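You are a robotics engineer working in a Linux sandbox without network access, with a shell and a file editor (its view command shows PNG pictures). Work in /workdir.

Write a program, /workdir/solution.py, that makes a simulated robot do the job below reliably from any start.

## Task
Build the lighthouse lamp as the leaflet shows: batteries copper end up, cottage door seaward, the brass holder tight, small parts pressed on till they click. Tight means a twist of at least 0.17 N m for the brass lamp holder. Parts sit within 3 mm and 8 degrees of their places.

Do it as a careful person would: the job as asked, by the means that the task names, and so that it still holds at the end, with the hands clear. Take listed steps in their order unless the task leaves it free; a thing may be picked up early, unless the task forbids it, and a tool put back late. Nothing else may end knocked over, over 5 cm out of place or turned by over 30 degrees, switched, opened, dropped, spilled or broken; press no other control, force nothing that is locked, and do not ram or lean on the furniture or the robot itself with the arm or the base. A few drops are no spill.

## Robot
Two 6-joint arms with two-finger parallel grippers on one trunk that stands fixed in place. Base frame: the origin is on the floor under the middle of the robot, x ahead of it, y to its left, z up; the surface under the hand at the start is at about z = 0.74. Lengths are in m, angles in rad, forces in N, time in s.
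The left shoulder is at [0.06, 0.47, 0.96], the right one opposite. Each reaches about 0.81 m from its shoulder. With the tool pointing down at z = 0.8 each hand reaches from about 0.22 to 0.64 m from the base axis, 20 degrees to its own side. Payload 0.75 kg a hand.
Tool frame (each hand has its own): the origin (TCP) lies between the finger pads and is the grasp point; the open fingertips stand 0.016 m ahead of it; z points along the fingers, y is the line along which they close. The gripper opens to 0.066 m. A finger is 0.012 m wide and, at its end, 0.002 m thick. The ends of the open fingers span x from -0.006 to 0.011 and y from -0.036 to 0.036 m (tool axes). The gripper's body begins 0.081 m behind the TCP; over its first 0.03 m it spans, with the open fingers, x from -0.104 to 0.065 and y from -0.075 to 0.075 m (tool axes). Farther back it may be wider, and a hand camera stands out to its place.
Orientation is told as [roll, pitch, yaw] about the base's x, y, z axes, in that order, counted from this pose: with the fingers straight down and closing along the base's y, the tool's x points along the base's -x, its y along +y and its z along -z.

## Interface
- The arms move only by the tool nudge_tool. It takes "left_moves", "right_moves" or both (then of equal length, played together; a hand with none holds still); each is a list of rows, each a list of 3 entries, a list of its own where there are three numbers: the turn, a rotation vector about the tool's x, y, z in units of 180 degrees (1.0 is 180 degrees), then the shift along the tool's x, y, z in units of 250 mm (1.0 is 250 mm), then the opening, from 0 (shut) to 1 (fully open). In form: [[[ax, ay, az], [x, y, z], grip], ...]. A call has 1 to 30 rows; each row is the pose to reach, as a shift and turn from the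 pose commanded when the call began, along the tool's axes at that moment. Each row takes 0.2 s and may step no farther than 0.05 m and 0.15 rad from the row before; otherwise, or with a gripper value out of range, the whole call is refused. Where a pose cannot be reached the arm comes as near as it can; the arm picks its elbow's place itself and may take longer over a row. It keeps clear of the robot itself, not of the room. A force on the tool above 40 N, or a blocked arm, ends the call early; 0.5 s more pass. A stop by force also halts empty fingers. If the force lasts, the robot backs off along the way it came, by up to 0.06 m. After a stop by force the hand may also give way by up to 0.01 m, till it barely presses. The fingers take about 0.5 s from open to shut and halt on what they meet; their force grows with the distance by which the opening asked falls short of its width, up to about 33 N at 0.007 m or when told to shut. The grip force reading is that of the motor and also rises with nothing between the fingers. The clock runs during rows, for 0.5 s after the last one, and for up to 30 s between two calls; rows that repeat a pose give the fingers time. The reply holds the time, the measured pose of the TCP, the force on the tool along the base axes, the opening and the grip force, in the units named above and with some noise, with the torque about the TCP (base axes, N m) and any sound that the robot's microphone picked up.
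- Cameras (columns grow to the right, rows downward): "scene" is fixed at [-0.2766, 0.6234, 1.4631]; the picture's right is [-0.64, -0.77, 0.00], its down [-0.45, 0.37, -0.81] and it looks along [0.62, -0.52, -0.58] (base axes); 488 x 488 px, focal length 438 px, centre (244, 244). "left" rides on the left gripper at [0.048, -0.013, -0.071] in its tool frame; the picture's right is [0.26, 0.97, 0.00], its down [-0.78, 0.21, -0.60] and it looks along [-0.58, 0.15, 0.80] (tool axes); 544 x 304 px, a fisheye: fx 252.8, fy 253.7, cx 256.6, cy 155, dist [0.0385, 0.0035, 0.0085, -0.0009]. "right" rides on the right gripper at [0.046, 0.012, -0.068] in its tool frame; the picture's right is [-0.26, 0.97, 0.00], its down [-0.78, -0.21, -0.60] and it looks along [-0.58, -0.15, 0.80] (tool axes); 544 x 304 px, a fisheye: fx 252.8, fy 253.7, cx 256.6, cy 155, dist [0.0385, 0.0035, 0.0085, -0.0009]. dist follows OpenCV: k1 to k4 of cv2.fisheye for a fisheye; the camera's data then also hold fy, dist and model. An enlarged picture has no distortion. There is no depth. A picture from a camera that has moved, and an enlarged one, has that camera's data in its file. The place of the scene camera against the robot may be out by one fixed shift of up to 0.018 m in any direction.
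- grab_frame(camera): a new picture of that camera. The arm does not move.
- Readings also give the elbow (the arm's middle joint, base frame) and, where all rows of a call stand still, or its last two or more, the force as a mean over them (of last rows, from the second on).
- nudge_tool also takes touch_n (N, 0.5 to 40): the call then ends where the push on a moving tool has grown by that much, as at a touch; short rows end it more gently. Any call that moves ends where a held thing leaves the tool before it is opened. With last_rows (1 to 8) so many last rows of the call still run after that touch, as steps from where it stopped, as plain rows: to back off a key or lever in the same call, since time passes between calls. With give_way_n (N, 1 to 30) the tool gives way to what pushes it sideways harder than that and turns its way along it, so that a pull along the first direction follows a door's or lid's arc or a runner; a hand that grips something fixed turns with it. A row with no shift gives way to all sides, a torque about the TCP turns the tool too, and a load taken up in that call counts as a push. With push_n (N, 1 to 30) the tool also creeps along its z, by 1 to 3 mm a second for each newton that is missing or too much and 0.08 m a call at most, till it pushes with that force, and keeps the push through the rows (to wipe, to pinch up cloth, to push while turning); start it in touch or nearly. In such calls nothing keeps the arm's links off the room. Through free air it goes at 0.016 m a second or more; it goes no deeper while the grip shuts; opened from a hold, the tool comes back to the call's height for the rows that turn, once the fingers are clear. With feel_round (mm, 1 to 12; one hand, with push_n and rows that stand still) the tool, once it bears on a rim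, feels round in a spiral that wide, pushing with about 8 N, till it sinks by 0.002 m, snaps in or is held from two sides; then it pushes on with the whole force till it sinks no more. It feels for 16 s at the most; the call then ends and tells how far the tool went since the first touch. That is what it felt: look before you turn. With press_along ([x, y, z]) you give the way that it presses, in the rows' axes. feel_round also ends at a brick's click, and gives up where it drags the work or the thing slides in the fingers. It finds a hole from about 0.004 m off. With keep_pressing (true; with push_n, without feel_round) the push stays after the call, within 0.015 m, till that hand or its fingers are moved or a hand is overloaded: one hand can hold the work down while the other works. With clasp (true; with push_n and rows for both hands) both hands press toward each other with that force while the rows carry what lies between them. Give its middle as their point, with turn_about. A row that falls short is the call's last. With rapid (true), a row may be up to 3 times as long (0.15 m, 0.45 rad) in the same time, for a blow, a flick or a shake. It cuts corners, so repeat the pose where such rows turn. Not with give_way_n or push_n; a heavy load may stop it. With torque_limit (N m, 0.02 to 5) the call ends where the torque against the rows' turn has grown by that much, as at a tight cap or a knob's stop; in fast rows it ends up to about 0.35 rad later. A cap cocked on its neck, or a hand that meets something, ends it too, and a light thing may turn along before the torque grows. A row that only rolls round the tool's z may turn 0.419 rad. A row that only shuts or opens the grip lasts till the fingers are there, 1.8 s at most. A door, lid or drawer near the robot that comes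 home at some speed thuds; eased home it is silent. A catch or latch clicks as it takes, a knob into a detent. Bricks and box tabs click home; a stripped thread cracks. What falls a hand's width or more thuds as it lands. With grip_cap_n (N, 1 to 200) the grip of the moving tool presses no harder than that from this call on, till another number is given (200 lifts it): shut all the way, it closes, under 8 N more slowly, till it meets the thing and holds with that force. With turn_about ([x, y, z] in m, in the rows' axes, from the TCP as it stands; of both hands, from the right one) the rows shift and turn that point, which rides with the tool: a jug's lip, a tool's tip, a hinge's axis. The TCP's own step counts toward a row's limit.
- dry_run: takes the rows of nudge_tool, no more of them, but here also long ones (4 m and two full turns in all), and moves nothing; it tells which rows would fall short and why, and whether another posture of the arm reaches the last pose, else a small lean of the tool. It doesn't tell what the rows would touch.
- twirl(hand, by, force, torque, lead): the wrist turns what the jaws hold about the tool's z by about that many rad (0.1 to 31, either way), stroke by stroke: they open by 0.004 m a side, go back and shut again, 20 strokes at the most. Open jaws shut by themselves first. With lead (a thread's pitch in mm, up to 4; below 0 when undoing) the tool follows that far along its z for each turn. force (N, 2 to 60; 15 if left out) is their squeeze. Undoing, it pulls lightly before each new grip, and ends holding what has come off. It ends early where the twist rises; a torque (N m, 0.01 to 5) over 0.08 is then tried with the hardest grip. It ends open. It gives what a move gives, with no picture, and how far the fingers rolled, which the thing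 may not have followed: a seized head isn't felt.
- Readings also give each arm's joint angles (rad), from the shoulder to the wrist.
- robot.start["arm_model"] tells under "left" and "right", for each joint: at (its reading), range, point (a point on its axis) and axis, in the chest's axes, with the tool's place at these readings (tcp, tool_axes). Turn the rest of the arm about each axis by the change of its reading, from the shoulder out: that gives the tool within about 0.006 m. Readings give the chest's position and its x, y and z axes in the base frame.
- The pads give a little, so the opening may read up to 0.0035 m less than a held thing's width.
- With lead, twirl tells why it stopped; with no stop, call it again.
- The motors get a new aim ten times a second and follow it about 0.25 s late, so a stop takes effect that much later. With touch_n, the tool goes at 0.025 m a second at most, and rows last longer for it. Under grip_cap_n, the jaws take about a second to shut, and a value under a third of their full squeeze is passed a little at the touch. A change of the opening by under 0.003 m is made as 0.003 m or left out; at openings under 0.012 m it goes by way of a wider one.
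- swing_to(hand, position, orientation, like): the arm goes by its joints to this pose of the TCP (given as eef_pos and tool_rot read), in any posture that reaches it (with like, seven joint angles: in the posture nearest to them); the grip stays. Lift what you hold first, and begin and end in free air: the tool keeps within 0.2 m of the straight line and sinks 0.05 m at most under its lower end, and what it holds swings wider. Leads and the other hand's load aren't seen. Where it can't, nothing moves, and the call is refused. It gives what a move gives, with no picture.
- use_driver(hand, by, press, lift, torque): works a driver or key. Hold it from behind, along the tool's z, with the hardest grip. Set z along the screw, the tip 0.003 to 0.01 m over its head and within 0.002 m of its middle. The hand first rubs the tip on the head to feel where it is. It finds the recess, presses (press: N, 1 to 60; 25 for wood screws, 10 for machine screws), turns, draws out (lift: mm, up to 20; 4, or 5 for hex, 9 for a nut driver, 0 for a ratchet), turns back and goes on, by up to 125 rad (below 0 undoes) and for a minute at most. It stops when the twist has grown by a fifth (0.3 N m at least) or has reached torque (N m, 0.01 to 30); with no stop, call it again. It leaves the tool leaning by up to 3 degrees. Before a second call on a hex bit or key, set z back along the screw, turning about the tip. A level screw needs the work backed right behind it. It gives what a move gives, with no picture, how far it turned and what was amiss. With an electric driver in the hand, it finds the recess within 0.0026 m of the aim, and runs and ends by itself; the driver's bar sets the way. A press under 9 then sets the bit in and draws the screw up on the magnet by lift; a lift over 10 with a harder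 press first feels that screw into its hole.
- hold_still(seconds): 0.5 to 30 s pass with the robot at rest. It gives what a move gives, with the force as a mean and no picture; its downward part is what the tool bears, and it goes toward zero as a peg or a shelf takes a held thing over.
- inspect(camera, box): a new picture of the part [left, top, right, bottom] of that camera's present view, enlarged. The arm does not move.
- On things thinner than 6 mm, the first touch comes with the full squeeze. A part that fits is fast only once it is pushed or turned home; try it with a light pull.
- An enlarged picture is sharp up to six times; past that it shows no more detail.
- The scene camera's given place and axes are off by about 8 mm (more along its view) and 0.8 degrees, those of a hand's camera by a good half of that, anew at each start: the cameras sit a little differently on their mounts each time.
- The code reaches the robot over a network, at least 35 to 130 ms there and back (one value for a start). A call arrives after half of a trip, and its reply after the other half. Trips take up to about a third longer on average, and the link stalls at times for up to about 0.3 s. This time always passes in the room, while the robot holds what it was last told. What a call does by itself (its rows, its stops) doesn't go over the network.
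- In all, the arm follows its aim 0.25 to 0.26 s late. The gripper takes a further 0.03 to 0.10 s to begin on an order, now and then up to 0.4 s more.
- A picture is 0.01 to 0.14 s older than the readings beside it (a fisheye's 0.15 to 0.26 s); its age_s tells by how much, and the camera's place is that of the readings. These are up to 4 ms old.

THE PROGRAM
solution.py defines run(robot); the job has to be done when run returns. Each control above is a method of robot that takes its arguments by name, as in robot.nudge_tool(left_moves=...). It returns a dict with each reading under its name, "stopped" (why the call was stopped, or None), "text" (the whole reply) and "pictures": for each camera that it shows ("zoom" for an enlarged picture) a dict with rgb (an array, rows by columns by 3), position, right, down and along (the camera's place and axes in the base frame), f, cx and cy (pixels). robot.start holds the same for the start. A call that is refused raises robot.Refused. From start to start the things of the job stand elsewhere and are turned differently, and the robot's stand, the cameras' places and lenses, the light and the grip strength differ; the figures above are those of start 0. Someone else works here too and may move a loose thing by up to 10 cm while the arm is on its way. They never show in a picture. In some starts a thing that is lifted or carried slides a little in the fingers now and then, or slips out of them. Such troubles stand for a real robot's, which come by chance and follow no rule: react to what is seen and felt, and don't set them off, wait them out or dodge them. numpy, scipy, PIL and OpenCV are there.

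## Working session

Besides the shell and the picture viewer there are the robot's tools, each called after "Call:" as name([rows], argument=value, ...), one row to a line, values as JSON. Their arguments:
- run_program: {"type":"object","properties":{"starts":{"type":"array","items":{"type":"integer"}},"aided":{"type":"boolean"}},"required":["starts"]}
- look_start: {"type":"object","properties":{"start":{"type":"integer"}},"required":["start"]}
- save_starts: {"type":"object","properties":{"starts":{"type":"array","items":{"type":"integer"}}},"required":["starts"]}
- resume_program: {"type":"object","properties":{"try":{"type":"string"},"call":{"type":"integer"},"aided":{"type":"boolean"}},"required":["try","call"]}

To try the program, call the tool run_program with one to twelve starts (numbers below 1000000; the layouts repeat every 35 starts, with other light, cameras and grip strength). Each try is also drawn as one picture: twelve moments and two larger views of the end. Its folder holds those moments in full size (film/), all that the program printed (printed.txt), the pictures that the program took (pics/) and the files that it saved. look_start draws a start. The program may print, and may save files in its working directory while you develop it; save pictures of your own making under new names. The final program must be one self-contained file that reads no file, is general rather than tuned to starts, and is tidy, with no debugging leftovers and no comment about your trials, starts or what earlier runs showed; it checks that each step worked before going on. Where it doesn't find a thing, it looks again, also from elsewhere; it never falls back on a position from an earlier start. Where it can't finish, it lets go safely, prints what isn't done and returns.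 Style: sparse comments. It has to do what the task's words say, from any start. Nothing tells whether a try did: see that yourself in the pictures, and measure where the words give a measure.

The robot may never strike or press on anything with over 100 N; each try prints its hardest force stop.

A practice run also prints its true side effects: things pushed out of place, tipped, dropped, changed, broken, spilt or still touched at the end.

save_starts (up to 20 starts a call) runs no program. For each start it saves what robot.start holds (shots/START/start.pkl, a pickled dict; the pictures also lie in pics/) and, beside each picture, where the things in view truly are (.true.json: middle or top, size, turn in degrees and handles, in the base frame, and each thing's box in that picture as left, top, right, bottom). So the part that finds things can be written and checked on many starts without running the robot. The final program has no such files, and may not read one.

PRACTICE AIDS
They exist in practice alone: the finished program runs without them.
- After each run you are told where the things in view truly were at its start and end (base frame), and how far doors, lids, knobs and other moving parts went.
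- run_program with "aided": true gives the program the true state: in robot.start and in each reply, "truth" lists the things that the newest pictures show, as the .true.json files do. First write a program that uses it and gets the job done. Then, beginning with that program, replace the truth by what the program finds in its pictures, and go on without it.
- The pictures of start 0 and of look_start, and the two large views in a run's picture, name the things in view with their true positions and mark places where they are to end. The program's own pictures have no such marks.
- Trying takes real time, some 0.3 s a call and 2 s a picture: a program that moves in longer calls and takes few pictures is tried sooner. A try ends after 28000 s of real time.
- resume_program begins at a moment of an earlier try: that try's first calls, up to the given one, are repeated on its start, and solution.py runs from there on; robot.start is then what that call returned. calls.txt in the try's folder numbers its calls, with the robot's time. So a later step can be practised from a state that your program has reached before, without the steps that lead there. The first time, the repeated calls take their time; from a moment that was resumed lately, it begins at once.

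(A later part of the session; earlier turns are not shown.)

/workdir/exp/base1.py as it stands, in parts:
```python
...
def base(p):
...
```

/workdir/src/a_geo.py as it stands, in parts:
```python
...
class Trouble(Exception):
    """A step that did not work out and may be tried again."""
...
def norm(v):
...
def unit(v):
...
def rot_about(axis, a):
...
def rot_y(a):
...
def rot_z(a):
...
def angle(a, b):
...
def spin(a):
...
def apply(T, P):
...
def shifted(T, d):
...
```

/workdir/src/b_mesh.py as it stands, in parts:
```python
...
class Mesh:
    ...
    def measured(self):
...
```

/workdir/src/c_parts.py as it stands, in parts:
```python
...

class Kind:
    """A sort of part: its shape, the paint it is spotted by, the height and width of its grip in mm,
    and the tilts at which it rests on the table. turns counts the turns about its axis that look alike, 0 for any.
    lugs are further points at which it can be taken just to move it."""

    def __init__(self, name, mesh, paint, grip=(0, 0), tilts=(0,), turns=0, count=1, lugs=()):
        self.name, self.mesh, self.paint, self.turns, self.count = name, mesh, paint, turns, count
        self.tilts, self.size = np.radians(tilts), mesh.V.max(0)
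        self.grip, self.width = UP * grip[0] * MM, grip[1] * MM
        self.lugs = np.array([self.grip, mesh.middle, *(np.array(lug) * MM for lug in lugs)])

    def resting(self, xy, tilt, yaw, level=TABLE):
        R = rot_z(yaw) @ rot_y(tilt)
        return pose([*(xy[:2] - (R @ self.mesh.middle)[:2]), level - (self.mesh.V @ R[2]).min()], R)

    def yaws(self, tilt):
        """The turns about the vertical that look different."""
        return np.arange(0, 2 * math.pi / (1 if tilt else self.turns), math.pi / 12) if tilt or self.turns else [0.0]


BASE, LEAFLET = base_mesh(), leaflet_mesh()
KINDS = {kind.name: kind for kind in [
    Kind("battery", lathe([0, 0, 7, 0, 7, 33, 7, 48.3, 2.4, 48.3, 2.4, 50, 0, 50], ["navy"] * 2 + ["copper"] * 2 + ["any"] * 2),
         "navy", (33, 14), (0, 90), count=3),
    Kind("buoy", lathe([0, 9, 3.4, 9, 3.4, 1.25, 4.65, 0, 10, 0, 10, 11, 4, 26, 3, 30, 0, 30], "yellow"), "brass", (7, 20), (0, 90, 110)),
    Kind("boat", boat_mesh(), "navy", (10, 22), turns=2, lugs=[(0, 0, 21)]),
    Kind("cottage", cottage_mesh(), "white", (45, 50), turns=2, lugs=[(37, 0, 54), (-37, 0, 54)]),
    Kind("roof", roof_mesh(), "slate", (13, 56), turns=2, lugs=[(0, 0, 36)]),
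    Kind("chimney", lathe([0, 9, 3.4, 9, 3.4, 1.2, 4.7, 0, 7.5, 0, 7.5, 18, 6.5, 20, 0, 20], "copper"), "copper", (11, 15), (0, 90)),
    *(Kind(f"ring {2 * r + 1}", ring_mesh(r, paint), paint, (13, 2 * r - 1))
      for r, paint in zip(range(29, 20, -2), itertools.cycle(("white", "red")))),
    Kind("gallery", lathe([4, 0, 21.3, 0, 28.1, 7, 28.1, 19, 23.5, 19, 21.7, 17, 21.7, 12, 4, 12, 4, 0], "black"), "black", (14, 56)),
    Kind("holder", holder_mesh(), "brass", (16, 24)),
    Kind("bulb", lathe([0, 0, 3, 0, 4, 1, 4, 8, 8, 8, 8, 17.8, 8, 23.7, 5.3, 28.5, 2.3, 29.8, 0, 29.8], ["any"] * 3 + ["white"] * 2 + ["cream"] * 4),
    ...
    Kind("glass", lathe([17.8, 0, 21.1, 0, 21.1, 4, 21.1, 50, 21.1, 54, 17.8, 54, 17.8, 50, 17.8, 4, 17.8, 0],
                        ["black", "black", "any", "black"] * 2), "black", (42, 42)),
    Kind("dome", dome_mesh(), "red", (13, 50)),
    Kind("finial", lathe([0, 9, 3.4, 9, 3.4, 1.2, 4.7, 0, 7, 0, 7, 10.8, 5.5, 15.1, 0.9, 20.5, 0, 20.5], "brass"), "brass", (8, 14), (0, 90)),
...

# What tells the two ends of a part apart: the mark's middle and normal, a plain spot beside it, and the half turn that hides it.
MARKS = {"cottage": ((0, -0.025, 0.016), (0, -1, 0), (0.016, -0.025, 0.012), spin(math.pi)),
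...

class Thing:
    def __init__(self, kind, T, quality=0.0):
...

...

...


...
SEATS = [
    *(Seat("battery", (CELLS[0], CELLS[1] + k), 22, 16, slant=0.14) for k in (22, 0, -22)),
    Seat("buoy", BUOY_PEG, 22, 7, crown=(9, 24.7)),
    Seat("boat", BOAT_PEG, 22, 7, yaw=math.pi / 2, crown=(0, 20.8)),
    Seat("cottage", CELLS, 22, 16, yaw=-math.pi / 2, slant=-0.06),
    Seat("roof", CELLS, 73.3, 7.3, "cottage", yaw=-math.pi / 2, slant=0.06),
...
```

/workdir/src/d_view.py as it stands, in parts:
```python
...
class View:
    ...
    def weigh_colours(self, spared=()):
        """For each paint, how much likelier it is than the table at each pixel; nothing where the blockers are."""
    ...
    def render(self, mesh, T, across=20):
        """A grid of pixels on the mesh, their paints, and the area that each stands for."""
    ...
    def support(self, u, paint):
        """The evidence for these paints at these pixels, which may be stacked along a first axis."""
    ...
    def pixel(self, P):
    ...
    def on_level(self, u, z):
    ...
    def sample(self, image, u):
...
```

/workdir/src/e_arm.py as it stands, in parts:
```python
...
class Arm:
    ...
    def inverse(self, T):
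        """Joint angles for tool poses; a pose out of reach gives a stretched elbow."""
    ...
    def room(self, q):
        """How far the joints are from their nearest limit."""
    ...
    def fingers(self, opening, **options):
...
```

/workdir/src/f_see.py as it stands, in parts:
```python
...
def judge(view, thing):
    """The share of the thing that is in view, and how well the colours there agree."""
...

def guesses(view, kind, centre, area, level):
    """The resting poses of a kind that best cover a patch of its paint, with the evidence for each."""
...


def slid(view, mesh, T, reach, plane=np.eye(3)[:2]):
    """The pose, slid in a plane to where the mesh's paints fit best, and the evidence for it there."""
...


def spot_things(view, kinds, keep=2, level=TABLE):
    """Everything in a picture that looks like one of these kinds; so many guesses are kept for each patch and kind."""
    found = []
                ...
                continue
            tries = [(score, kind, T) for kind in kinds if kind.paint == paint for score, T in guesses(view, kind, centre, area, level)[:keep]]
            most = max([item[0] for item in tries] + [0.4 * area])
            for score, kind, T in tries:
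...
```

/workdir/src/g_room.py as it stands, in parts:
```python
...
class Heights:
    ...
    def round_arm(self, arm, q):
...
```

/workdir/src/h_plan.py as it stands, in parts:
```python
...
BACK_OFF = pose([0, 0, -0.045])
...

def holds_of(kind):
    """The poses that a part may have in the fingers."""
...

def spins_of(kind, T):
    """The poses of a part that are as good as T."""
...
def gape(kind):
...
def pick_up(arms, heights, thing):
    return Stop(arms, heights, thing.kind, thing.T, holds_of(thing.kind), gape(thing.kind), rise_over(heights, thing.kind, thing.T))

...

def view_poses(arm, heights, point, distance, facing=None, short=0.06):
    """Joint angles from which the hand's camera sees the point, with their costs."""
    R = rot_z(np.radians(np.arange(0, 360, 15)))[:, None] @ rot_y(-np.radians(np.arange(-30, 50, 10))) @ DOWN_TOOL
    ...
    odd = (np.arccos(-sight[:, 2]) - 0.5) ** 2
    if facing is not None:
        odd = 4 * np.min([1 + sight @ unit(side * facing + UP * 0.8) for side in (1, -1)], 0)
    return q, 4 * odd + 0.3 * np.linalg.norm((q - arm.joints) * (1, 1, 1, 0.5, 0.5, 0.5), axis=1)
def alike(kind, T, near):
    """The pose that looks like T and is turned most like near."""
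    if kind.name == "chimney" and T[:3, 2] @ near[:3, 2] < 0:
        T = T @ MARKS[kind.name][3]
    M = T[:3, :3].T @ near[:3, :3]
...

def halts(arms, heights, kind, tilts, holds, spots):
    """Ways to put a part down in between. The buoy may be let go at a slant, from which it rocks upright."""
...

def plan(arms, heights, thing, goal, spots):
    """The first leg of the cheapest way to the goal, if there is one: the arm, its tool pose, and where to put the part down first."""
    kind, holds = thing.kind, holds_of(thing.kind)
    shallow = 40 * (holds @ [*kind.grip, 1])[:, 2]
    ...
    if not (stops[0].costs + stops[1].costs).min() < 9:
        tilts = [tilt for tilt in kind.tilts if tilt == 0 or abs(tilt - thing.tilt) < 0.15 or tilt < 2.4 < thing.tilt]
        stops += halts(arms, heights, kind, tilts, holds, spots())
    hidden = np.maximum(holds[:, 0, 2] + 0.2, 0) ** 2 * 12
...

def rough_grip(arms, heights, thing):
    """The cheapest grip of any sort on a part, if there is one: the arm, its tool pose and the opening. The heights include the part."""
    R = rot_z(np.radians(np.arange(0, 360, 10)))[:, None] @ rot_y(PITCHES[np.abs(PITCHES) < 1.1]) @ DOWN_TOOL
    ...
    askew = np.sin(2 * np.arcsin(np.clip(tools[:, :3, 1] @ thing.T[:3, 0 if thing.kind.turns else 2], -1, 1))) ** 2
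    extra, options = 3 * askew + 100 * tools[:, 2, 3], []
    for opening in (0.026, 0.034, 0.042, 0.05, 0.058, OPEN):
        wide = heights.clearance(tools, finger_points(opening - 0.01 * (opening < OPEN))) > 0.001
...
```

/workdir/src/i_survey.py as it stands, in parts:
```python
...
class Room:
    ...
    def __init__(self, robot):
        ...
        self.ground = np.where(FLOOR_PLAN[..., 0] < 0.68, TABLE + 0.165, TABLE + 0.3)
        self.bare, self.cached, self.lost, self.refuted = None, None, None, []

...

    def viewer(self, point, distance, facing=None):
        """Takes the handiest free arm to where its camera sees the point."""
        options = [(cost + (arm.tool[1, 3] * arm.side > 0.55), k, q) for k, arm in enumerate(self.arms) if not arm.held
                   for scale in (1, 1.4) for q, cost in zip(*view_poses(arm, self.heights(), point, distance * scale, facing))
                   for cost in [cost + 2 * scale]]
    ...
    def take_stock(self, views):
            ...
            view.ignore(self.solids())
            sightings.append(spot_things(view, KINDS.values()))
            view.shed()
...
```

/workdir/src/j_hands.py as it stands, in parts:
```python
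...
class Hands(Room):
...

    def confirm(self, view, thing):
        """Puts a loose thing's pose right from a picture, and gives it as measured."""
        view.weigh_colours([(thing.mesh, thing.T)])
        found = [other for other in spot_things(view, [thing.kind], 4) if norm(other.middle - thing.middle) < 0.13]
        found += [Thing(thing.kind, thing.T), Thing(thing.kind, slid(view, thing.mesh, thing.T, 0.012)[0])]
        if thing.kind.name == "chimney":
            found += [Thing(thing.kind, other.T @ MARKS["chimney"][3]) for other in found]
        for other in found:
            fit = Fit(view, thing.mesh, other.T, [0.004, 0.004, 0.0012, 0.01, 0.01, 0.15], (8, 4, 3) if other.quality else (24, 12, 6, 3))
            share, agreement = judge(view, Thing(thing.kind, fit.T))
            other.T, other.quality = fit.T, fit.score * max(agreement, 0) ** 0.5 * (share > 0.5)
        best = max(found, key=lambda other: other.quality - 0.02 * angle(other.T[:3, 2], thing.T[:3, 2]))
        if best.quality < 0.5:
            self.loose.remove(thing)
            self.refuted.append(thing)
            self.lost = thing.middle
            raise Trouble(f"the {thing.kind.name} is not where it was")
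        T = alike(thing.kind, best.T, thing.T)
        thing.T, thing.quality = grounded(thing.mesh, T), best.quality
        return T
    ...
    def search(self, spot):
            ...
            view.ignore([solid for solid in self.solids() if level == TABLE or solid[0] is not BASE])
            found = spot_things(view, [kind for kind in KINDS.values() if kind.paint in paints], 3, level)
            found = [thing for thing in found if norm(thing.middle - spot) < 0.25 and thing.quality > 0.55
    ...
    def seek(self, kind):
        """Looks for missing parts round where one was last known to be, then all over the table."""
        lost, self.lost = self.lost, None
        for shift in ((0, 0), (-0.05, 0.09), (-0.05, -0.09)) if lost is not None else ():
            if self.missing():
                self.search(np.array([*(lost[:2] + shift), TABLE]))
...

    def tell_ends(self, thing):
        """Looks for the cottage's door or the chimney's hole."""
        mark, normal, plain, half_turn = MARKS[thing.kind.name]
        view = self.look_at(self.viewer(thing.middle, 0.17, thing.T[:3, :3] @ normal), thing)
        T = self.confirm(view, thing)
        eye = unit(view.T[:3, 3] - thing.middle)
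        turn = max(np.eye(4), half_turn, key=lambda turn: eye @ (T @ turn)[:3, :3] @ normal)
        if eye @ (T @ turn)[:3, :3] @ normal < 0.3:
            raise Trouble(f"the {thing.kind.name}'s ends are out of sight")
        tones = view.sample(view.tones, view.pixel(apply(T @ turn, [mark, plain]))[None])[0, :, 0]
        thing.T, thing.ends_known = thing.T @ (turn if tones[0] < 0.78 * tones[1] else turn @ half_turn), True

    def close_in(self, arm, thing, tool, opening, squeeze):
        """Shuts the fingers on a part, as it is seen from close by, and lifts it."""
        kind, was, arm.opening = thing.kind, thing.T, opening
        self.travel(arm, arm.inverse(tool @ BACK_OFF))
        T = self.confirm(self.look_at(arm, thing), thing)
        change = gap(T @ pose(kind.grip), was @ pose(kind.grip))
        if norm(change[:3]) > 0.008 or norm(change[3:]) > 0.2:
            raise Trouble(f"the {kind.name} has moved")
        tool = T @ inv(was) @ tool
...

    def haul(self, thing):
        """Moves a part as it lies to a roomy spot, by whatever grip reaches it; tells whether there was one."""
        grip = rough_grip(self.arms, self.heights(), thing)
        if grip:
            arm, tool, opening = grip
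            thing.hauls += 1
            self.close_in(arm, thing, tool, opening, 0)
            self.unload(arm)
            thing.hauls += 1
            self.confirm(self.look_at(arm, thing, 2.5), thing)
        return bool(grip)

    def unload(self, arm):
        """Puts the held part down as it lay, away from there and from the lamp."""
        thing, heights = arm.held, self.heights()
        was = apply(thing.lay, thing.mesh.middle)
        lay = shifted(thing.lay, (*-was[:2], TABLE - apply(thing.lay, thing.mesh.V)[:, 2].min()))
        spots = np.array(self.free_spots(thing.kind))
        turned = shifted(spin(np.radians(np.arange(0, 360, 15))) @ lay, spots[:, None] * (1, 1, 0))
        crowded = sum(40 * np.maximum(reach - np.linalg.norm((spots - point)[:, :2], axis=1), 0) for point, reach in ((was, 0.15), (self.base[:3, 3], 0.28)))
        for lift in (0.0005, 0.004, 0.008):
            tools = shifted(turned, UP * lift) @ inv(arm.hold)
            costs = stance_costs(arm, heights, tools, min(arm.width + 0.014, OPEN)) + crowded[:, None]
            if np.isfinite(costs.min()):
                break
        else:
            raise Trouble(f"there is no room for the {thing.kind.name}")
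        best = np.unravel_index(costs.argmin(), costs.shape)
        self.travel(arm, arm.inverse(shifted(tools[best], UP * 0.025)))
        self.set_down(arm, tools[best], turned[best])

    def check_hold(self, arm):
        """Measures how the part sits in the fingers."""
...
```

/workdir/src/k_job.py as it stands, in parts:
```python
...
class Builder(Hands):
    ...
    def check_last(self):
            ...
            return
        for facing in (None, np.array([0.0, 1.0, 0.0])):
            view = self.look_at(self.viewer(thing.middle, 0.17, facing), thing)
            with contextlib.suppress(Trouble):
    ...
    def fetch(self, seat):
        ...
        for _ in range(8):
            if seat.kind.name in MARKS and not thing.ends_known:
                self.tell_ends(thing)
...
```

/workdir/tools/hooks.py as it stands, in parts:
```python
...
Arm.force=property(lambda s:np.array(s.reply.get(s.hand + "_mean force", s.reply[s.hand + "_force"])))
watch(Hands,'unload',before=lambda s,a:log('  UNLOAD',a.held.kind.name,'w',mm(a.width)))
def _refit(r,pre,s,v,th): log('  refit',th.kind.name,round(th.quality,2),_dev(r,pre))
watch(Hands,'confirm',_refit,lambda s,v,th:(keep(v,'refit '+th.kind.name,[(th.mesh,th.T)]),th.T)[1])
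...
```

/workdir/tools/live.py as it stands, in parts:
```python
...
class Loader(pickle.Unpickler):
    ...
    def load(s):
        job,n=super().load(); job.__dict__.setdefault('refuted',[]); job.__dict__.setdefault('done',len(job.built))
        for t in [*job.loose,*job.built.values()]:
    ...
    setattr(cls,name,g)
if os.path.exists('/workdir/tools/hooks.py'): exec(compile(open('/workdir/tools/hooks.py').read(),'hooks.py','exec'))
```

View /workdir/v/g.png

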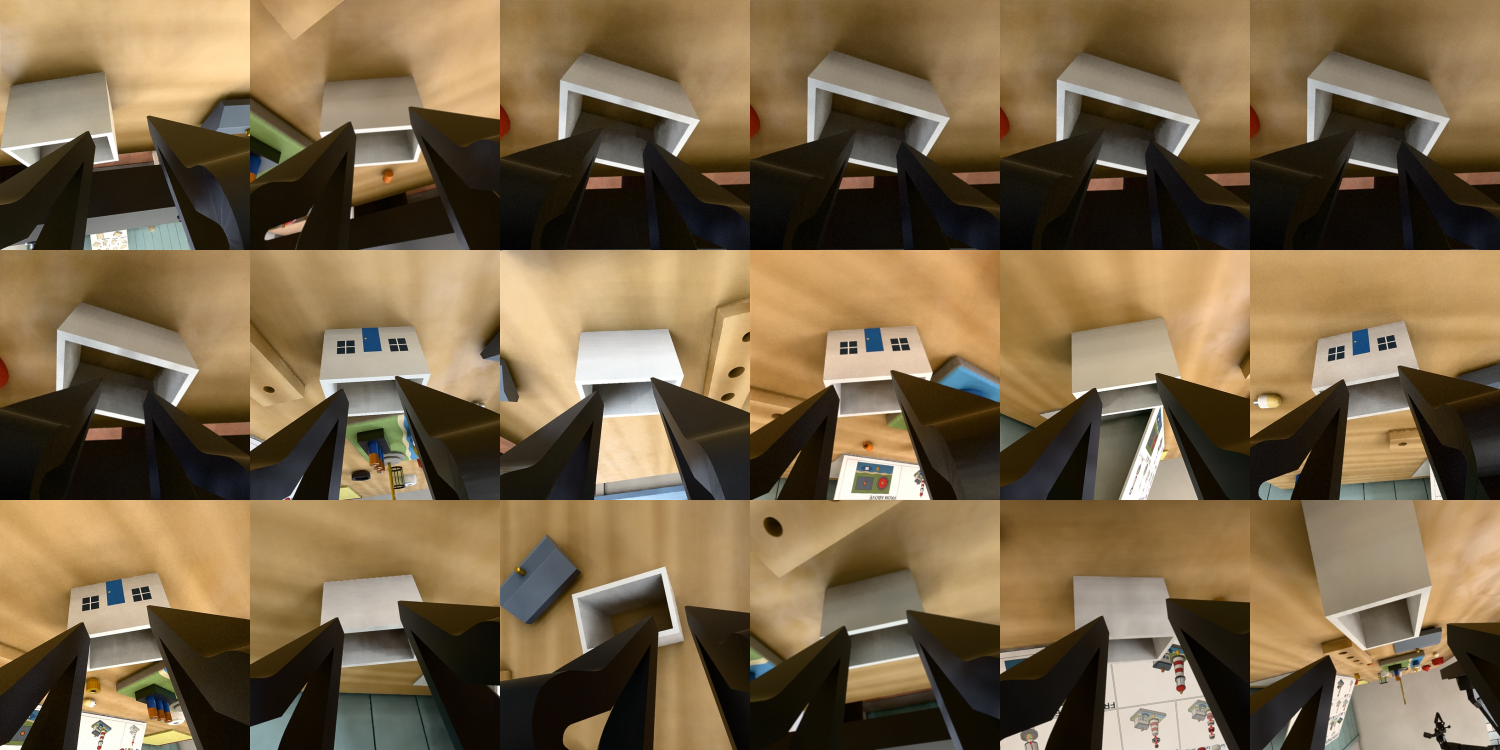

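```bash
cd /workdir && cat tools/sub.py && python3 - <<'E'
import sys; sys.path.insert(0,'tools')
from sub import sub
sub('c_parts.py',
('class Kind:','BASE, LEAFLET = '),
'''class Kind:
    """A sort of part: its shape, the paint it is spotted by, and the height and width of its grip in mm.
    It is laid out at one of its tilts; after a fall it may also rest at one of its falls, or rolled onto a flank.
    Let go at a tilt of tip, it drops upright. turns counts the turns about its axis that look alike, 0 for any.
    lugs are further points at which it can be taken just to move it."""

    def __init__(self, name, mesh, paint, grip=(0, 0), tilts=(0,), falls=(), rolls=(), tip=0, turns=0, count=1, lugs=()):
        self.name, self.mesh, self.paint, self.turns, self.count = name, mesh, paint, turns, count
        self.tilts, self.usual, self.tip, self.size = np.radians([*tilts, *falls]), len(tilts), math.radians(tip), mesh.V.max(0)
        self.rests = np.vstack([rot_y(self.tilts), rot_about(0, np.radians(rolls))])
        self.grip, self.width = UP * grip[0] * MM, grip[1] * MM
        self.lugs = np.array([self.grip, mesh.middle, *(np.array(lug) * MM for lug in lugs)])
        self.flip = pose(UP * self.size[2], rot_y(math.pi))

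    def resting(self, xy, R, level=TABLE):
        return pose([*(xy[:2] - (R @ self.mesh.middle)[:2]), level - (self.mesh.V @ R[2]).min()], R)

    def headings(self, R):
        """An orientation in all its turns about the vertical that look different."""
        turns = self.turns if abs(R[2, 2]) > 0.999 else 1
        return rot_z(np.arange(24 // turns if turns else 1) * math.pi / 12) @ R


''',
'''"yellow"), "brass", (7, 20), (0, 90, 110)),''','''"yellow"), "brass", (7, 20), (0, 90, 110), tip=26),''',
'''(10, 22), turns=2, lugs=[(0, 0, 21)]),''','''(10, 22), rolls=(81, 125, 180), turns=2, lugs=[(0, 0, 21)]),''',
'''(45, 50), turns=2, lugs=[(37, 0, 54), (-37, 0, 54)]),''','''(45, 50), falls=(90, -90), rolls=(90,), turns=2,
         lugs=[(37, 0, 54), (-37, 0, 54), *itertools.product((33, -33), (19, -19), [29.3])]),''',
'''(13, 56), turns=2, lugs''','''(13, 56), falls=(90, 169), rolls=(90, 139), turns=2, lugs''',
'''paint, (13, 2 * r - 1))''','''paint, (13, 2 * r - 1), falls=(95, 180), tip=35)''',
'''"black"), "black", (14, 56)),''','''"black"), "black", (14, 56),
         falls=(90, 180), tip=60),''',
'''"brass", (16, 24)),''','''"brass", (16, 24), falls=(90, 180), tip=20),''',
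'''"black", (42, 42)),''','''"black", (42, 42), falls=(90,)),''',
'''"red", (13, 50)),''','''"red", (13, 50), falls=(90, 139), tip=45),''',
('# What tells the two ends','class Thing:'),
'''# Parts whose outline is the same upside down, and what tells their ends apart: a mark's middle and normal, and a plain spot beside it.
REVERSIBLE = ("cottage", "chimney", "glass")
MARKS = {"cottage": ((0, -0.025, 0.012), (0, -1, 0), (0.016, -0.025, 0.01)), "chimney": ((0, 0, 0.0015), (0, 0, -1), (0, 0.0058, 0))}


''')
sub('f_see.py',
('def guesses(','def slid('),
'''def guesses(view, kind, rest, centre, area, level):
    """The poses of a kind at rest that best cover a patch of its paint, with the evidence for each."""
    found, spot = [], view.on_level(centre, level + kind.mesh.middle[2])
    for R in kind.headings(rest):
        T = kind.resting(spot, R, level)
        u, paint, each = view.render(kind.mesh, T, 60 if kind.name == "rack" else 16)
        u, paint = u[paint != "any"], paint[paint != "any"]
        if not 0.3 < len(u) * each / area < 12:
            break
        reach = 0.3 * np.ptp(u, axis=0).max() + 2
        shifts = centre - u.mean(0) + np.mgrid[-1:1:13j, -1:1:13j].reshape(2, -1).T * reach
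        if kind.name == "rack":
            shifts = centre - u
        score = view.support(u + shifts[:, None], paint) * each
        middle = apply(T, kind.mesh.middle)
        found.append((score.max(), shifted(T, view.on_level(view.pixel(middle) + shifts[score.argmax()], middle[2]) - middle)))
    return sorted(found, key=lambda item: -item[0])


''',
'''def spot_things(view, kinds, keep=2, level=TABLE):
    """Everything in a picture that looks like one of these kinds; so many guesses are kept for each patch and kind."""''',
'''def spot_things(view, kinds, upset, keep=2, level=TABLE):
    """Everything in a picture that looks like one of these kinds, of which the upset ones may have fallen.
    So many guesses are kept for each patch, kind and way to rest."""''',
'''            tries = [(score, kind, T) for kind in kinds if kind.paint == paint for score, T in guesses(view, kind, centre, area, level)[:keep]]
''','''            tries = [(score, kind, T) for kind in kinds if kind.paint == paint for rest in kind.rests[:None if kind in upset else kind.usual]
                     for score, T in guesses(view, kind, rest, centre, area, level)[:keep]]
''')
sub('h_plan.py',
'''def view_poses(arm, heights, point, distance, facing=None, short=0.06):
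    """Joint angles from which the hand's camera sees the point, with their costs."""''',
'''def view_poses(arm, heights, point, distance, faces=(), short=0.06):
    """Joint angles from which the hand's camera sees the point, with their costs; best from one of these directions, if given."""''',
'''    if facing is not None:
        odd = 4 * np.min([1 + sight @ unit(side * facing + UP * 0.8) for side in (1, -1)], 0)''',
'''    if len(faces):
        odd = 4 * np.min([1 + sight @ unit(face + UP * 0.8) for face in faces], 0)''',
'''    if kind.name == "chimney" and T[:3, 2] @ near[:3, 2] < 0:
        T = T @ MARKS[kind.name][3]''','''    if kind.name in REVERSIBLE and T[:3, 2] @ near[:3, 2] < 0:
        T = T @ kind.flip''',
('def halts(','def plan('),
'''def halts(arms, heights, thing, holds, spots):
    """Ways to put a part down in between: upright, as it lies, halfway up from upside down, or let go at its tip."""
    kind, stops = thing.kind, []
    tilts = [tilt for tilt in kind.tilts if tilt == 0 or abs(abs(tilt) - thing.tilt) < 0.15 or tilt < 2.4 < thing.tilt]
    for spot in spots:
        first = len(stops)
        for tilt in tilts + [kind.tip] * (kind.tip > 0 and thing.tilt > 1):
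            for R in kind.headings(rot_y(tilt))[::2]:
                stops.append(Stop(arms, heights, kind, kind.resting(spot, R), holds, gape(kind)))
                stops[-1].settled = stops[first if 0 < tilt == kind.tip else -1]
    return stops


''',
'''        tilts = [tilt for tilt in kind.tilts if tilt == 0 or abs(tilt - thing.tilt) < 0.15 or tilt < 2.4 < thing.tilt]
        stops += halts(arms, heights, kind, tilts, holds, spots())''','''        stops += halts(arms, heights, thing, holds, spots())''',
'''def rough_grip(arms, heights, thing):
    """The cheapest grip of any sort on a part, if there is one: the arm, its tool pose and the opening. The heights include the part."""''',
'''def lays_of(thing):
    """The orientations to put a hauled part down in, the best first. Only one that has rolled over is turned."""
    kind = thing.kind
    rolled = kind.turns and (kind.rests[:, 2] @ np.c_[thing.T[2, :3], thing.T[2, :3] * (-1, -1, 1)]).max(1).argmax() >= len(kind.tilts)
    return [R @ rot_z(turn) for R in kind.rests for turn in (0, math.pi) if rolled] + [thing.T[:3, :3]]


def rough_grip(arms, heights, thing):
    """The cheapest grip of any sort on a part, if there is one: the arm, its tool pose and the opening. The heights include the part."""''',
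'''    extra, options = 3 * askew + 100 * tools[:, 2, 3], []
''','''    ups = (np.array(lays_of(thing)) @ thing.T[:3, :3].T)[:, 2] @ tools[:, :3, :3]
    later = 3 * np.arange(ups.shape[1]) + 40 * ups[..., 1] ** 2 + 80 * np.maximum(0.72 + ups[..., 2], 0)
    extra, options = 3 * askew + 100 * tools[:, 2, 3] + later.min(1, initial=np.inf) * (ups.shape[1] > 1), []
''')
sub('i_survey.py',
'''self.lost, self.refuted = None, None, None, []''','''self.lost, self.refuted, self.upset = None, None, None, [], set()''',
'''    def viewer(self, point, distance, facing=None):''','''    def viewer(self, point, distance, faces=()):''',
'''distance * scale, facing))''','''distance * scale, faces))''',
'''spot_things(view, KINDS.values())''','''spot_things(view, KINDS.values(), self.upset)''')
sub('j_hands.py',
('    def confirm(','        if best.quality < 0.5:'),
'''    def confirm(self, view, thing):
        """Puts a loose thing's pose right from a picture, and gives it as measured."""
        def fitted(T, spread, reaches):
            fit = Fit(view, thing.mesh, T, spread, reaches)
            share, agreement = judge(view, Thing(kind, fit.T))
            return Thing(kind, fit.T, fit.score * max(agreement, 0) ** 0.5 * (share > 0.5))

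        kind = thing.kind
        view.weigh_colours([(thing.mesh, thing.T)])
        found = [other for other in spot_things(view, [kind], self.upset, 3) if norm(other.middle - thing.middle) < 0.13]
        found += [Thing(kind, thing.T), Thing(kind, slid(view, thing.mesh, thing.T, 0.012)[0])]
        if kind.name == "chimney" or kind in self.upset and kind.tip:
            found += [Thing(kind, other.T @ kind.flip) for other in found]
        found = [fitted(other.T, [0.004, 0.004, 0.0012, 0.01, 0.01, 0.15], (8, 4, 3) if other.quality else (24, 12, 6, 3)) for other in found]
        best = max(found, key=lambda other: other.quality - 0.02 * angle(other.T[:3, 2], thing.T[:3, 2]))
        if kind in self.upset:
            leaning = [fitted(other.T, [0.005] * 3 + [0.3] * 3, (30, 20, 12, 6, 3)) for other in sorted(found, key=lambda other: -other.quality)[:5]]
            best = max([best, *leaning], key=lambda other: other.quality + 0.08 * (other is best))
''',
'''kind.paint in paints], 3, level)''','''kind.paint in paints], self.upset, 3, level)''',
'''        lost, self.lost = self.lost, None
''','''        lost, self.lost = self.lost, None
        self.upset.update(self.missing())
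''',
('    def tell_ends(','    def close_in('),
'''    def tell_ends(self, thing):
        """Looks for the cottage's door or the chimney's hole, till only one way is left in which the part can lie."""
        kind, (mark, normal, plain) = thing.kind, MARKS[thing.kind.name]
        ways = [turn @ flip for turn in spin(np.arange(kind.turns or 1) * math.pi)
                for flip in (np.eye(4), kind.flip)[:1 + (kind in self.upset or not kind.turns)]]
        while len(ways) > 1:
            view = self.look_at(self.viewer(thing.middle, 0.17, (thing.T @ ways)[:, :3, :3] @ normal), thing)
            poses = self.confirm(view, thing) @ ways
            shown = poses[:, :3, :3] @ normal @ unit(view.T[:3, 3] - thing.middle) > 0.3
            if not shown.any():
                raise Trouble(f"the {kind.name}'s ends are out of sight")
            tones = view.sample(view.tones, view.pixel(np.array([apply(T, [mark, plain]) for T in poses])))[..., 0]
            darkness = np.where(shown, tones[:, 0] / tones[:, 1], 1)
            ways = [ways[darkness.argmin()]] if darkness.min() < 0.78 else list(itertools.compress(ways, ~shown))
        if not ways:
            raise Trouble(f"the {kind.name}'s ends cannot be told apart")
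        thing.T, thing.ends_known = thing.T @ ways[0], True

''',
'''            raise Trouble(f"the {kind.name} has moved")''','''            thing.ends_known = False
            raise Trouble(f"the {kind.name} has moved")''',
('    def haul(','    def check_hold('),
'''    def haul(self, thing):
        """Moves a part to a roomy spot by whatever grip reaches it; tells whether there was one."""
        grip, lays = rough_grip(self.arms, self.heights(), thing), lays_of(thing)
        if grip:
            arm, tool, opening = grip
            thing.hauls += 1 / len(lays)
            self.close_in(arm, thing, tool, opening, 0)
            self.unload(arm, lays[:-1])
            thing.hauls += 1 / len(lays)
            self.confirm(self.look_at(arm, thing, 2.5), thing)
        return bool(grip)

    def unload(self, arm, lays=()):
        """Puts the held part down in the first orientation that will do, or else as it lay, away from there and from the lamp."""
        thing, heights = arm.held, self.heights()
        was, spots = apply(thing.lay, thing.mesh.middle), np.array(self.free_spots(thing.kind))
        crowded = sum(40 * np.maximum(reach - np.linalg.norm((spots - point)[:, :2], axis=1), 0) for point, reach in ((was, 0.15), (self.base[:3, 3], 0.28)))
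        for R, lift in itertools.product([*lays, thing.lay[:3, :3]], (0.0005, 0.004, 0.008)):
            turned = shifted(spin(np.radians(np.arange(0, 360, 15))) @ thing.kind.resting(np.zeros(2), R), spots[:, None] * (1, 1, 0))
            tools = shifted(turned, UP * lift) @ inv(arm.hold)
            costs = stance_costs(arm, heights, tools, min(arm.width + 0.014, OPEN)) + crowded[:, None]
            if np.isfinite(costs.min()):
                break
        else:
            raise Trouble(f"there is no room for the {thing.kind.name}")
        best = np.unravel_index(costs.argmin(), costs.shape)
        self.travel(arm, arm.inverse(shifted(tools[best], UP * 0.025)))
        self.set_down(arm, tools[best], turned[best])

''')
sub('k_job.py',
'''        for facing in (None, np.array([0.0, 1.0, 0.0])):
            view = self.look_at(self.viewer(thing.middle, 0.17, facing), thing)''',
'''        for faces in ((), np.array([(0, 1, 0), (0, -1, 0)])):
            view = self.look_at(self.viewer(thing.middle, 0.17, faces), thing)''',
'''            if seat.kind.name in MARKS and not thing.ends_known:''','''            if seat.kind.name in MARKS and not thing.ends_known and len(lays_of(thing)) == 1:''')
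E
python3 tools/build.py; grep -n "yaws\|MARKS\|resting(" src/*.py | cut -c1-140; cat exp/stock.py | cut -c1-250
```

```text
def sub(f,*pairs):
    f='/workdir/src/'+f if '/' not in f else f; s=open(f).read()
    for a,b in zip(pairs[::2],pairs[1::2]):
        if isinstance(a,tuple):
            i=s.index(a[0]); j=s.index(a[1],i+1) if a[1] else len(s); s=s[:i]+b+s[j:]
        else:
            assert s.count(a)==1,(f,a,s.count(a)); s=s.replace(a,b)
    open(f,'w').write(s)
1949 lines, longest 157
src/c_parts.py:99:    def resting(self, xy, R, level=TABLE):
src/c_parts.py:134:MARKS = {"cottage": ((0, -0.025, 0.012), (0, -1, 0), (0.016, -0.025, 0.01)), "chimney": ((0, 0, 0.0015), (0, 0, -1), (0, 
src/f_see.py:26:        T = kind.resting(spot, R, level)
src/h_plan.py:103:                stops.append(Stop(arms, heights, kind, kind.resting(spot, R), holds, gape(kind)))
src/j_hands.py:78:        kind, (mark, normal, plain) = thing.kind, MARKS[thing.kind.name]
src/j_hands.py:139:            turned = shifted(spin(np.radians(np.arange(0, 360, 15))) @ thing.kind.resting(np.zeros(2), R), spots[:, None]
src/k_job.py:88:            if seat.kind.name in MARKS and not thing.ends_known and len(lays_of(thing)) == 1:
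"""stock.py RUN [kind]: sightings in the saved survey views"""
import sys; sys.path.insert(0,'/workdir/tools')
from off import *
def survey_views(run,job):
    fs=sorted(glob.glob(f'/workdir/runs/{run}*/views/*survey*')); first=os.path.basename(fs[0])[:4]; out=[]
    for f in fs:
        if not os.path.basename(f).startswith(first): continue
        p=pickle.load(open(f,'rb')); v=View(dict(rgb=cv2.imdecode(p['png'],1),f=p['f'],cx=p['c'][0]+.5,cy=p['c'][1]+.5),p['T'])
        v.arm=job.arms[p['hand']=='right']; v.width,v.read=p['width'],p['read']; out.append(v.arm.aim(v))
    return out
if __name__=='__main__':
    job=ckpt(sys.argv[1],0); views=survey_views(sys.argv[1],job); job.loose=[]; job.fixed=job.fixed[:1]
    P=np.array([float(v) for v in sys.argv[3:6]])
    for k,v in enumerate(views):
        v.weigh_colours(); v.ignore(job.solids())
        found=spot_things(v,KINDS.values()); u=v.pixel(P)
        print(k,u.round() if v.inside(u) else '',bool(v.inside(u) and v.free[int(u[1]),int(u[0])]),[(mm(t.middle,0),round(math.degrees(t.tilt)),round(t.quality,2)) for t in found if t.kind.name==sys.argv[2]]); v.shed()
```

```bash
cd /workdir && python3 - <<'E'
import sys; sys.path.insert(0,'tools')
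from sub import sub
sub('h_plan.py',
'''    rolled = kind.turns and (kind.rests[:, 2] @ np.c_[thing.T[2, :3], thing.T[2, :3] * (-1, -1, 1)]).max(1).argmax() >= len(kind.tilts)
''','''    rolled = kind.turns and (abs(thing.T[2, 1]) > 0.4 or thing.tilt > kind.tilts.max() + 2.4)
''')
sub('tools/live.py',"job.__dict__.setdefault('refuted',[]);","job.__dict__.setdefault('refuted',[]); job.__dict__.setdefault('upset',set());")
sub('tools/hooks.py',"lambda s,a:log('  UNLOAD'","lambda s,a,*x:log('  UNLOAD'",
"log('  refit',th.kind.name,round(th.quality,2),_dev(r,pre))","log('  refit',th.kind.name,round(th.quality,2),_dev(r,pre),'up',r[2,:3].round(2))")
s=open('exp/stock.py').read().replace('spot_things(v,KINDS.values())','spot_things(v,KINDS.values(),())'); open('exp/stock.py','w').write(s)
E
cat > exp/right.py <<'E'
"""plans from every rest, followed to the goal without the robot"""
import sys; sys.path.insert(0,'/workdir/tools')
from off import *
job=ckpt(sys.argv[1],0); rng=np.random.default_rng(int(sys.argv[2]))
for seat in SEATS[3:]:
    k=seat.kind
    if k.name in('ring 55','ring 51','ring 47'): continue
    th=next(t for t in job.loose if t.kind is k); T0=th.T
    for R in k.rests[k.usual:]:
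        th.T=k.resting(apply(T0,k.mesh.middle),rot_z(rng.uniform(0,6.3))@R); out=[]; t=time.time()
        for _ in range(6):
            leg=live._plan(job.arms,job.heights(th),th,job.base@seat.T,lambda:job.free_spots(k))
            if leg is None:
                g=live._rough(job.arms,job.heights(),th)
                if not g: out.append('STUCK'); break
                arm,tool,op=g; arm.held,arm.hold,th.lay=th,inv(tool)@th.T,th.T; job.loose.remove(th); lays=lays_of(th)
                arm.reply=dict(arm.reply,**{arm.hand+'_gripper_width':op-.012}); got=[]
                job.travel=lambda *a:None; job.set_down=lambda a,t,T:got.append((t,T))
                try: Hands.unload.__wrapped__(job,arm,lays[:-1])
                except Trouble as e: out.append(str(e))
                arm.held=None; job.loose.append(th)
                if not got: break
                out.append(f"haul(c{np.abs(tool[:3,1]@th.T[:3,:3]).round(1)} w{op} {live._lean(tool)}>{live._lean(got[0][0])} up{got[0][1][2,:3].round(1)})"); th.T=got[0][1]
            elif leg[2] is None: out.append(f'goal({live._lean(leg[1])})'); break
            else: out.append(f'{live._lean(leg[1])}:halt{round(math.degrees(angle(leg[2].T[:3,2],UP)))}'); th.T=leg[2].settled.T
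        print(k.name,R[2].round(2),*out,f'{time.time()-t:.0f}s',flush=True)
    th.T=T0
E
(python3 exp/right.py 042_start23 1 > /tmp/r1.txt 2>&1 &  python3 exp/right.py 042_start20 2 > /tmp/r2.txt 2>&1; wait); cat /tmp/r1.txt /tmp/r2.txt
```

```text
boat [0.   0.99 0.16] haul(c[0.1 0.2 1. ] w0.042 7>7 up[0.  1.  0.2]) haul(c[1.  0.  0.2] w0.066 -38>43 up[0. 0. 1.]) goal(0) 3s
boat [ 0.    0.82 -0.57] haul(c[1. 0. 0.] w0.066 -7>36 up[0.  1.  0.2]) haul(c[1.  0.  0.1] w0.066 38>-43 up[0. 0. 1.]) goal(23) 2s
boat [ 0.  0. -1.] haul(c[1.  0.1 0. ] w0.066 -23>32 up[ 0.  -0.8 -0.6]) haul(c[1. 0. 0.] w0.066 -30>14 up[ 0.  -1.   0.2]) haul(c[0.1 0.2 1. ] w0.042 -7>-8 up[ 0.  -1.   0.2]) haul(c[0.1 0.2 1. ] w0.042 -7>-8 up[ 0.  -1.   0.2]) haul(c[1. 0. 0.] w0.066 38>-44 up[0. 0. 1.]) goal(23) 7s
cottage [-1.  0.  0.] -38:halt0 goal(7) 3s
cottage [1. 0. 0.] goal(-38) 0s
cottage [0. 1. 0.] haul(c[0. 0. 1.] w0.066 45>-45 up[-1.  0.  0.]) -23:halt90 -45:halt0 goal(7) 7s
roof [-1.  0.  0.] goal(-45) 0s
roof [-0.19  0.   -0.98] -41:halt90 goal(-38) 2s
roof [0. 1. 0.] haul(c[0. 0. 1.] w0.058 -45>45 up[-1.  0.  0.]) -23:halt90 goal(-45) 2s
roof [ 0.    0.66 -0.75] haul(c[0.  0.8 0.7] w0.066 -45>45 up[1. 0. 0.]) goal(-38) 1s
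ring 59 [-1.    0.   -0.09] 18:halt95 goal(-43) 3s
ring 59 [-0.  0. -1.] -38:halt95 goal(-43) 5s
ring 43 [-1.    0.   -0.09] 25:halt95 goal(-35) 4s
ring 43 [-0.  0. -1.] -38:halt95 goal(-35) 6s
gallery [-1.  0.  0.] haul(c[0. 0. 1.] w0.034 -23>-23 up[-1.  0.  0.]) goal(-38) 1s
gallery [-0.  0. -1.] haul(c[0.6 0.8 0. ] w0.066 -23>-23 up[-0.  0. -1.]) haul(c[0.5 0.9 0. ] w0.066 -7>-7 up[-0.  0. -1.]) haul(c[0.5 0.9 0. ] w0.066 -7>-7 up[-0.  0. -1.]) haul(c[0.5 0.9 0. ] w0.066 -7>-7 up[-0.  0. -1.]) haul(c[0.5 0.9 0. ] w0.066 -7>-7 up[-0.  0. -1.]) haul(c[0.5 0.9 0. ] w0.066 -7>-7 up[-0.  0. -1.]) 22s
holder [-1.  0.  0.] goal(-22) 0s
holder [-0.  0. -1.] haul(c[0.4 0.9 0. ] w0.042 0>0 up[-0.  0. -1.]) haul(c[0.4 0.9 0. ] w0.042 -7>-7 up[-0.  0. -1.]) haul(c[0.4 0.9 0. ] w0.042 -7>-7 up[-0.  0. -1.]) haul(c[0.4 0.9 0. ] w0.042 -7>-7 up[-0.  0. -1.]) haul(c[0.4 0.9 0. ] w0.042 -7>-7 up[-0.  0. -1.]) haul(c[0.4 0.9 0. ] w0.042 -7>-7 up[-0.  0. -1.]) 30s
glass [-1.  0.  0.] goal(-38) 0s
dome [-1.  0.  0.] goal(-30) 0s
dome [-0.66  0.   -0.75] -19:halt90 goal(-38) 4s
boat [0.   0.99 0.16] haul(c[0.1 0.2 1. ] w0.042 -15>-15 up[0.  1.  0.2]) haul(c[1. 0. 0.] w0.066 -38>44 up[0. 0. 1.]) goal(0) 3s
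boat [ 0.    0.82 -0.57] haul(c[1. 0. 0.] w0.066 -15>29 up[0.  1.  0.2]) haul(c[1.  0.  0.1] w0.066 -38>43 up[0. 0. 1.]) goal(0) 3s
boat [ 0.  0. -1.] haul(c[1.  0.1 0. ] w0.066 -23>32 up[ 0.  -0.8 -0.6]) haul(c[1.  0.  0.1] w0.066 -15>29 up[ 0.  -1.   0.2]) haul(c[1.  0.  0.1] w0.066 38>-43 up[0. 0. 1.]) goal(0) 4s
cottage [-1.  0.  0.] 0:halt90 -38:halt0 goal(7) 6s
cottage [1. 0. 0.] 0:halt90 goal(-38) 3s
cottage [0. 1. 0.] haul(c[0.1 0.  1. ] w0.066 45>-45 up[-1.  0.  0.]) -45:halt0 goal(7) 5s
roof [-1.  0.  0.] goal(-30) 0s
roof [-0.19  0.   -0.98] -34:halt90 goal(-45) 3s
roof [0. 1. 0.] haul(c[0. 0. 1.] w0.058 53>-38 up[-1.  0.  0.]) goal(-38) 1s
roof [ 0.    0.66 -0.75] haul(c[0.  0.8 0.7] w0.066 45>-45 up[-1.  0.  0.]) goal(-45) 1s
ring 59 [-1.    0.   -0.09] goal(-28) 0s
ring 59 [-0.  0. -1.] -38:halt95 goal(-43) 6s
ring 43 [-1.    0.   -0.09] goal(28) 0s
ring 43 [-0.  0. -1.] -38:halt95 goal(-35) 6s
gallery [-1.  0.  0.] goal(-22) 0s
gallery [-0.  0. -1.] haul(c[1.  0.2 0. ] w0.066 0>0 up[-0.  0. -1.]) haul(c[1.  0.2 0. ] w0.066 -7>-7 up[-0.  0. -1.]) haul(c[1.  0.2 0. ] w0.066 -7>-7 up[-0.  0. -1.]) haul(c[1.  0.2 0. ] w0.066 -7>-7 up[-0.  0. -1.]) haul(c[1.  0.2 0. ] w0.066 -7>-7 up[-0.  0. -1.]) haul(c[1.  0.2 0. ] w0.066 -7>-7 up[-0.  0. -1.]) 31s
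holder [-1.  0.  0.] goal(-30) 0s
holder [-0.  0. -1.] haul(c[1.  0.1 0. ] w0.042 -7>-7 up[-0.  0. -1.]) haul(c[1.  0.1 0. ] w0.042 -15>-15 up[-0.  0. -1.]) haul(c[1.  0.1 0. ] w0.042 -7>-7 up[-0.  0. -1.]) haul(c[1.  0.1 0. ] w0.042 -15>-15 up[-0.  0. -1.]) haul(c[1.  0.1 0. ] w0.042 -7>-7 up[-0.  0. -1.]) haul(c[1.  0.1 0. ] w0.042 -15>-15 up[-0.  0. -1.]) 28s
glass [-1.  0.  0.] goal(-38) 0s
dome [-1.  0.  0.] goal(-22) 0s
dome [-0.66  0.   -0.75] -12:halt90 goal(-38) 5s
```

```bash
cd /workdir && python3 - <<'E'
import sys; sys.path.insert(0,'tools')
from sub import sub
sub('h_plan.py',
('def holds_of(','def spins_of('),
'''def holds_of(kind, tilt=0.0):
    """The poses that a part may have in the fingers; one that lies upside down may be taken by the very tips."""
    return np.array([pose([0.004, 0, depth], rot_y(pitch)) @ pose(-kind.grip) @ spin(flip) for pitch in PITCHES
                     for depth in DEPTHS + (0.016,) * (tilt > 3) for flip in (0, math.pi)[:1 + (kind.name == "cottage")]])


''',
'thing.T, holds_of(thing.kind), gape','thing.T, holds_of(thing.kind, thing.tilt), gape',
'kind, holds = thing.kind, holds_of(thing.kind)','kind, holds = thing.kind, holds_of(thing.kind, thing.tilt)')
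sub('c_parts.py','falls=(90, 180), tip=20','falls=(90, 112, 180), tip=20')
E
sed -i "s/if k.name in('ring 55','ring 51','ring 47'): continue/if k.name in('ring 55','ring 51','ring 47') or sys.argv[3:] and k.name not in sys.argv[3:]: continue/" exp/right.py
(python3 exp/right.py 042_start23 1 gallery holder > /tmp/r1.txt 2>&1 &  python3 exp/right.py 042_start20 2 gallery holder > /tmp/r2.txt 2>&1; wait); cat /tmp/r1.txt /tmp/r2.txt | cut -c1-200
cat > tools/drop.py <<'E'
import os
os.environ['OMP_NUM_THREADS']=os.environ['OPENBLAS_NUM_THREADS']='1'
import sys; sys.path.insert(0,'/workdir/tools')
from live import *
import traceback, resource
cv2.setNumThreads(1)
NAMES=open('/workdir/tools/drop.txt').read().strip().split(',')
def toss(job,arm,rng):
    th=arm.held; H=job.heights()
    for k in range(200):
        mid=apply(arm.tool@arm.hold,th.mesh.middle); spot=min(job.free_spots(th.kind),key=lambda s:norm(s-mid)+rng.uniform(0,.15)+.5*(s[0]<.3))
        R=rot_z(rng.uniform(-3,3))@rot(np.r_[rng.normal(0,.7,2),0])@arm.tool[:3,:3]
        T=pose(spot+UP*rng.uniform(.06,.1),R); q=arm.inverse(T)
        if R[2,2]<-.3 and arm.room(q)>.05 and H.round_arm(arm,q)>.015 and angle((T@arm.hold)[:3,2],UP)>(1.0 if k<120 else .6): break
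    job.travel(arm,q); o=arm.opening; arm.fingers(OPEN); arm.line(T@BACK_OFF); arm.fingers(o)
    log('TOSSED',th.kind.name,mm(T[:3,3],0),'tilt',round(math.degrees(angle((T@arm.hold)[:3,2],UP)))); job.unsure=True
def run(robot):
    REC[0]=rb=Rec(robot); t=time.time()
    try:
        job=restore(robot.start) if robot.start['time']>1 else Builder(rb)
        if job.base is None: job.survey()
        rng=np.random.default_rng(int(abs(job.base[0,3])*1e6))
        for name in rng.permutation(NAMES):
            seat=next(s for s in SEATS if s.kind.name==name); got=[]
            if not job.persist(3,lambda:toss(job,job.fetch(seat),rng)): log('RESULT',name,'not tossed'); continue
            n=REC[0].n; job.sweeps=5
            ok=job.persist(6,lambda:got.append(job.fetch(seat)))
            log('RESULT',name,ok,REC[0].n-n,'calls')
            if ok:
                a=got[0]; keep(job.check_hold(a),'final '+name,[(a.held.mesh,a.held.T)]); th=a.held; th.hauls=0
                job.persist(1,lambda:job.unload(a,[np.eye(3)]))
            elif job.missing():
                for k in job.missing(): k.count-=1
            job.persist(2,lambda:None); job.upset.clear(); checkpoint(job,name)
            if time.time()-t>3600: break
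        job.withdraw(); log('END',round(time.time()-t),'s real',round(time.process_time()),'s cpu',resource.getrusage(0).ru_maxrss//1024,'MB')
    except Exception: log(traceback.format_exc()[-1200:])
E
echo "boat,cottage,roof,ring 59,ring 51,ring 43,gallery,holder,glass,dome,finial" > tools/drop.txt; cp tools/drop.py solution.py; python3 tools/build.py
```

```text
gallery [-1.  0.  0.] 8:halt60 goal(15) 4s
gallery [-0.  0. -1.] -30:halt90 goal(-38) 5s
holder [-1.  0.  0.] goal(-22) 0s
holder [-0.93  0.   -0.37] 8:halt112 goal(52) 4s
holder [-0.  0. -1.] -37:halt90 goal(-38) 8s
gallery [-1.  0.  0.] goal(-30) 0s
gallery [-0.  0. -1.] -38:halt90 goal(-38) 6s
holder [-1.  0.  0.] goal(-22) 0s
holder [-0.93  0.   -0.37] -7:halt112 goal(52) 5s
holder [-0.  0. -1.] -37:halt90 goal(-38) 8s
1949 lines, longest 157
```

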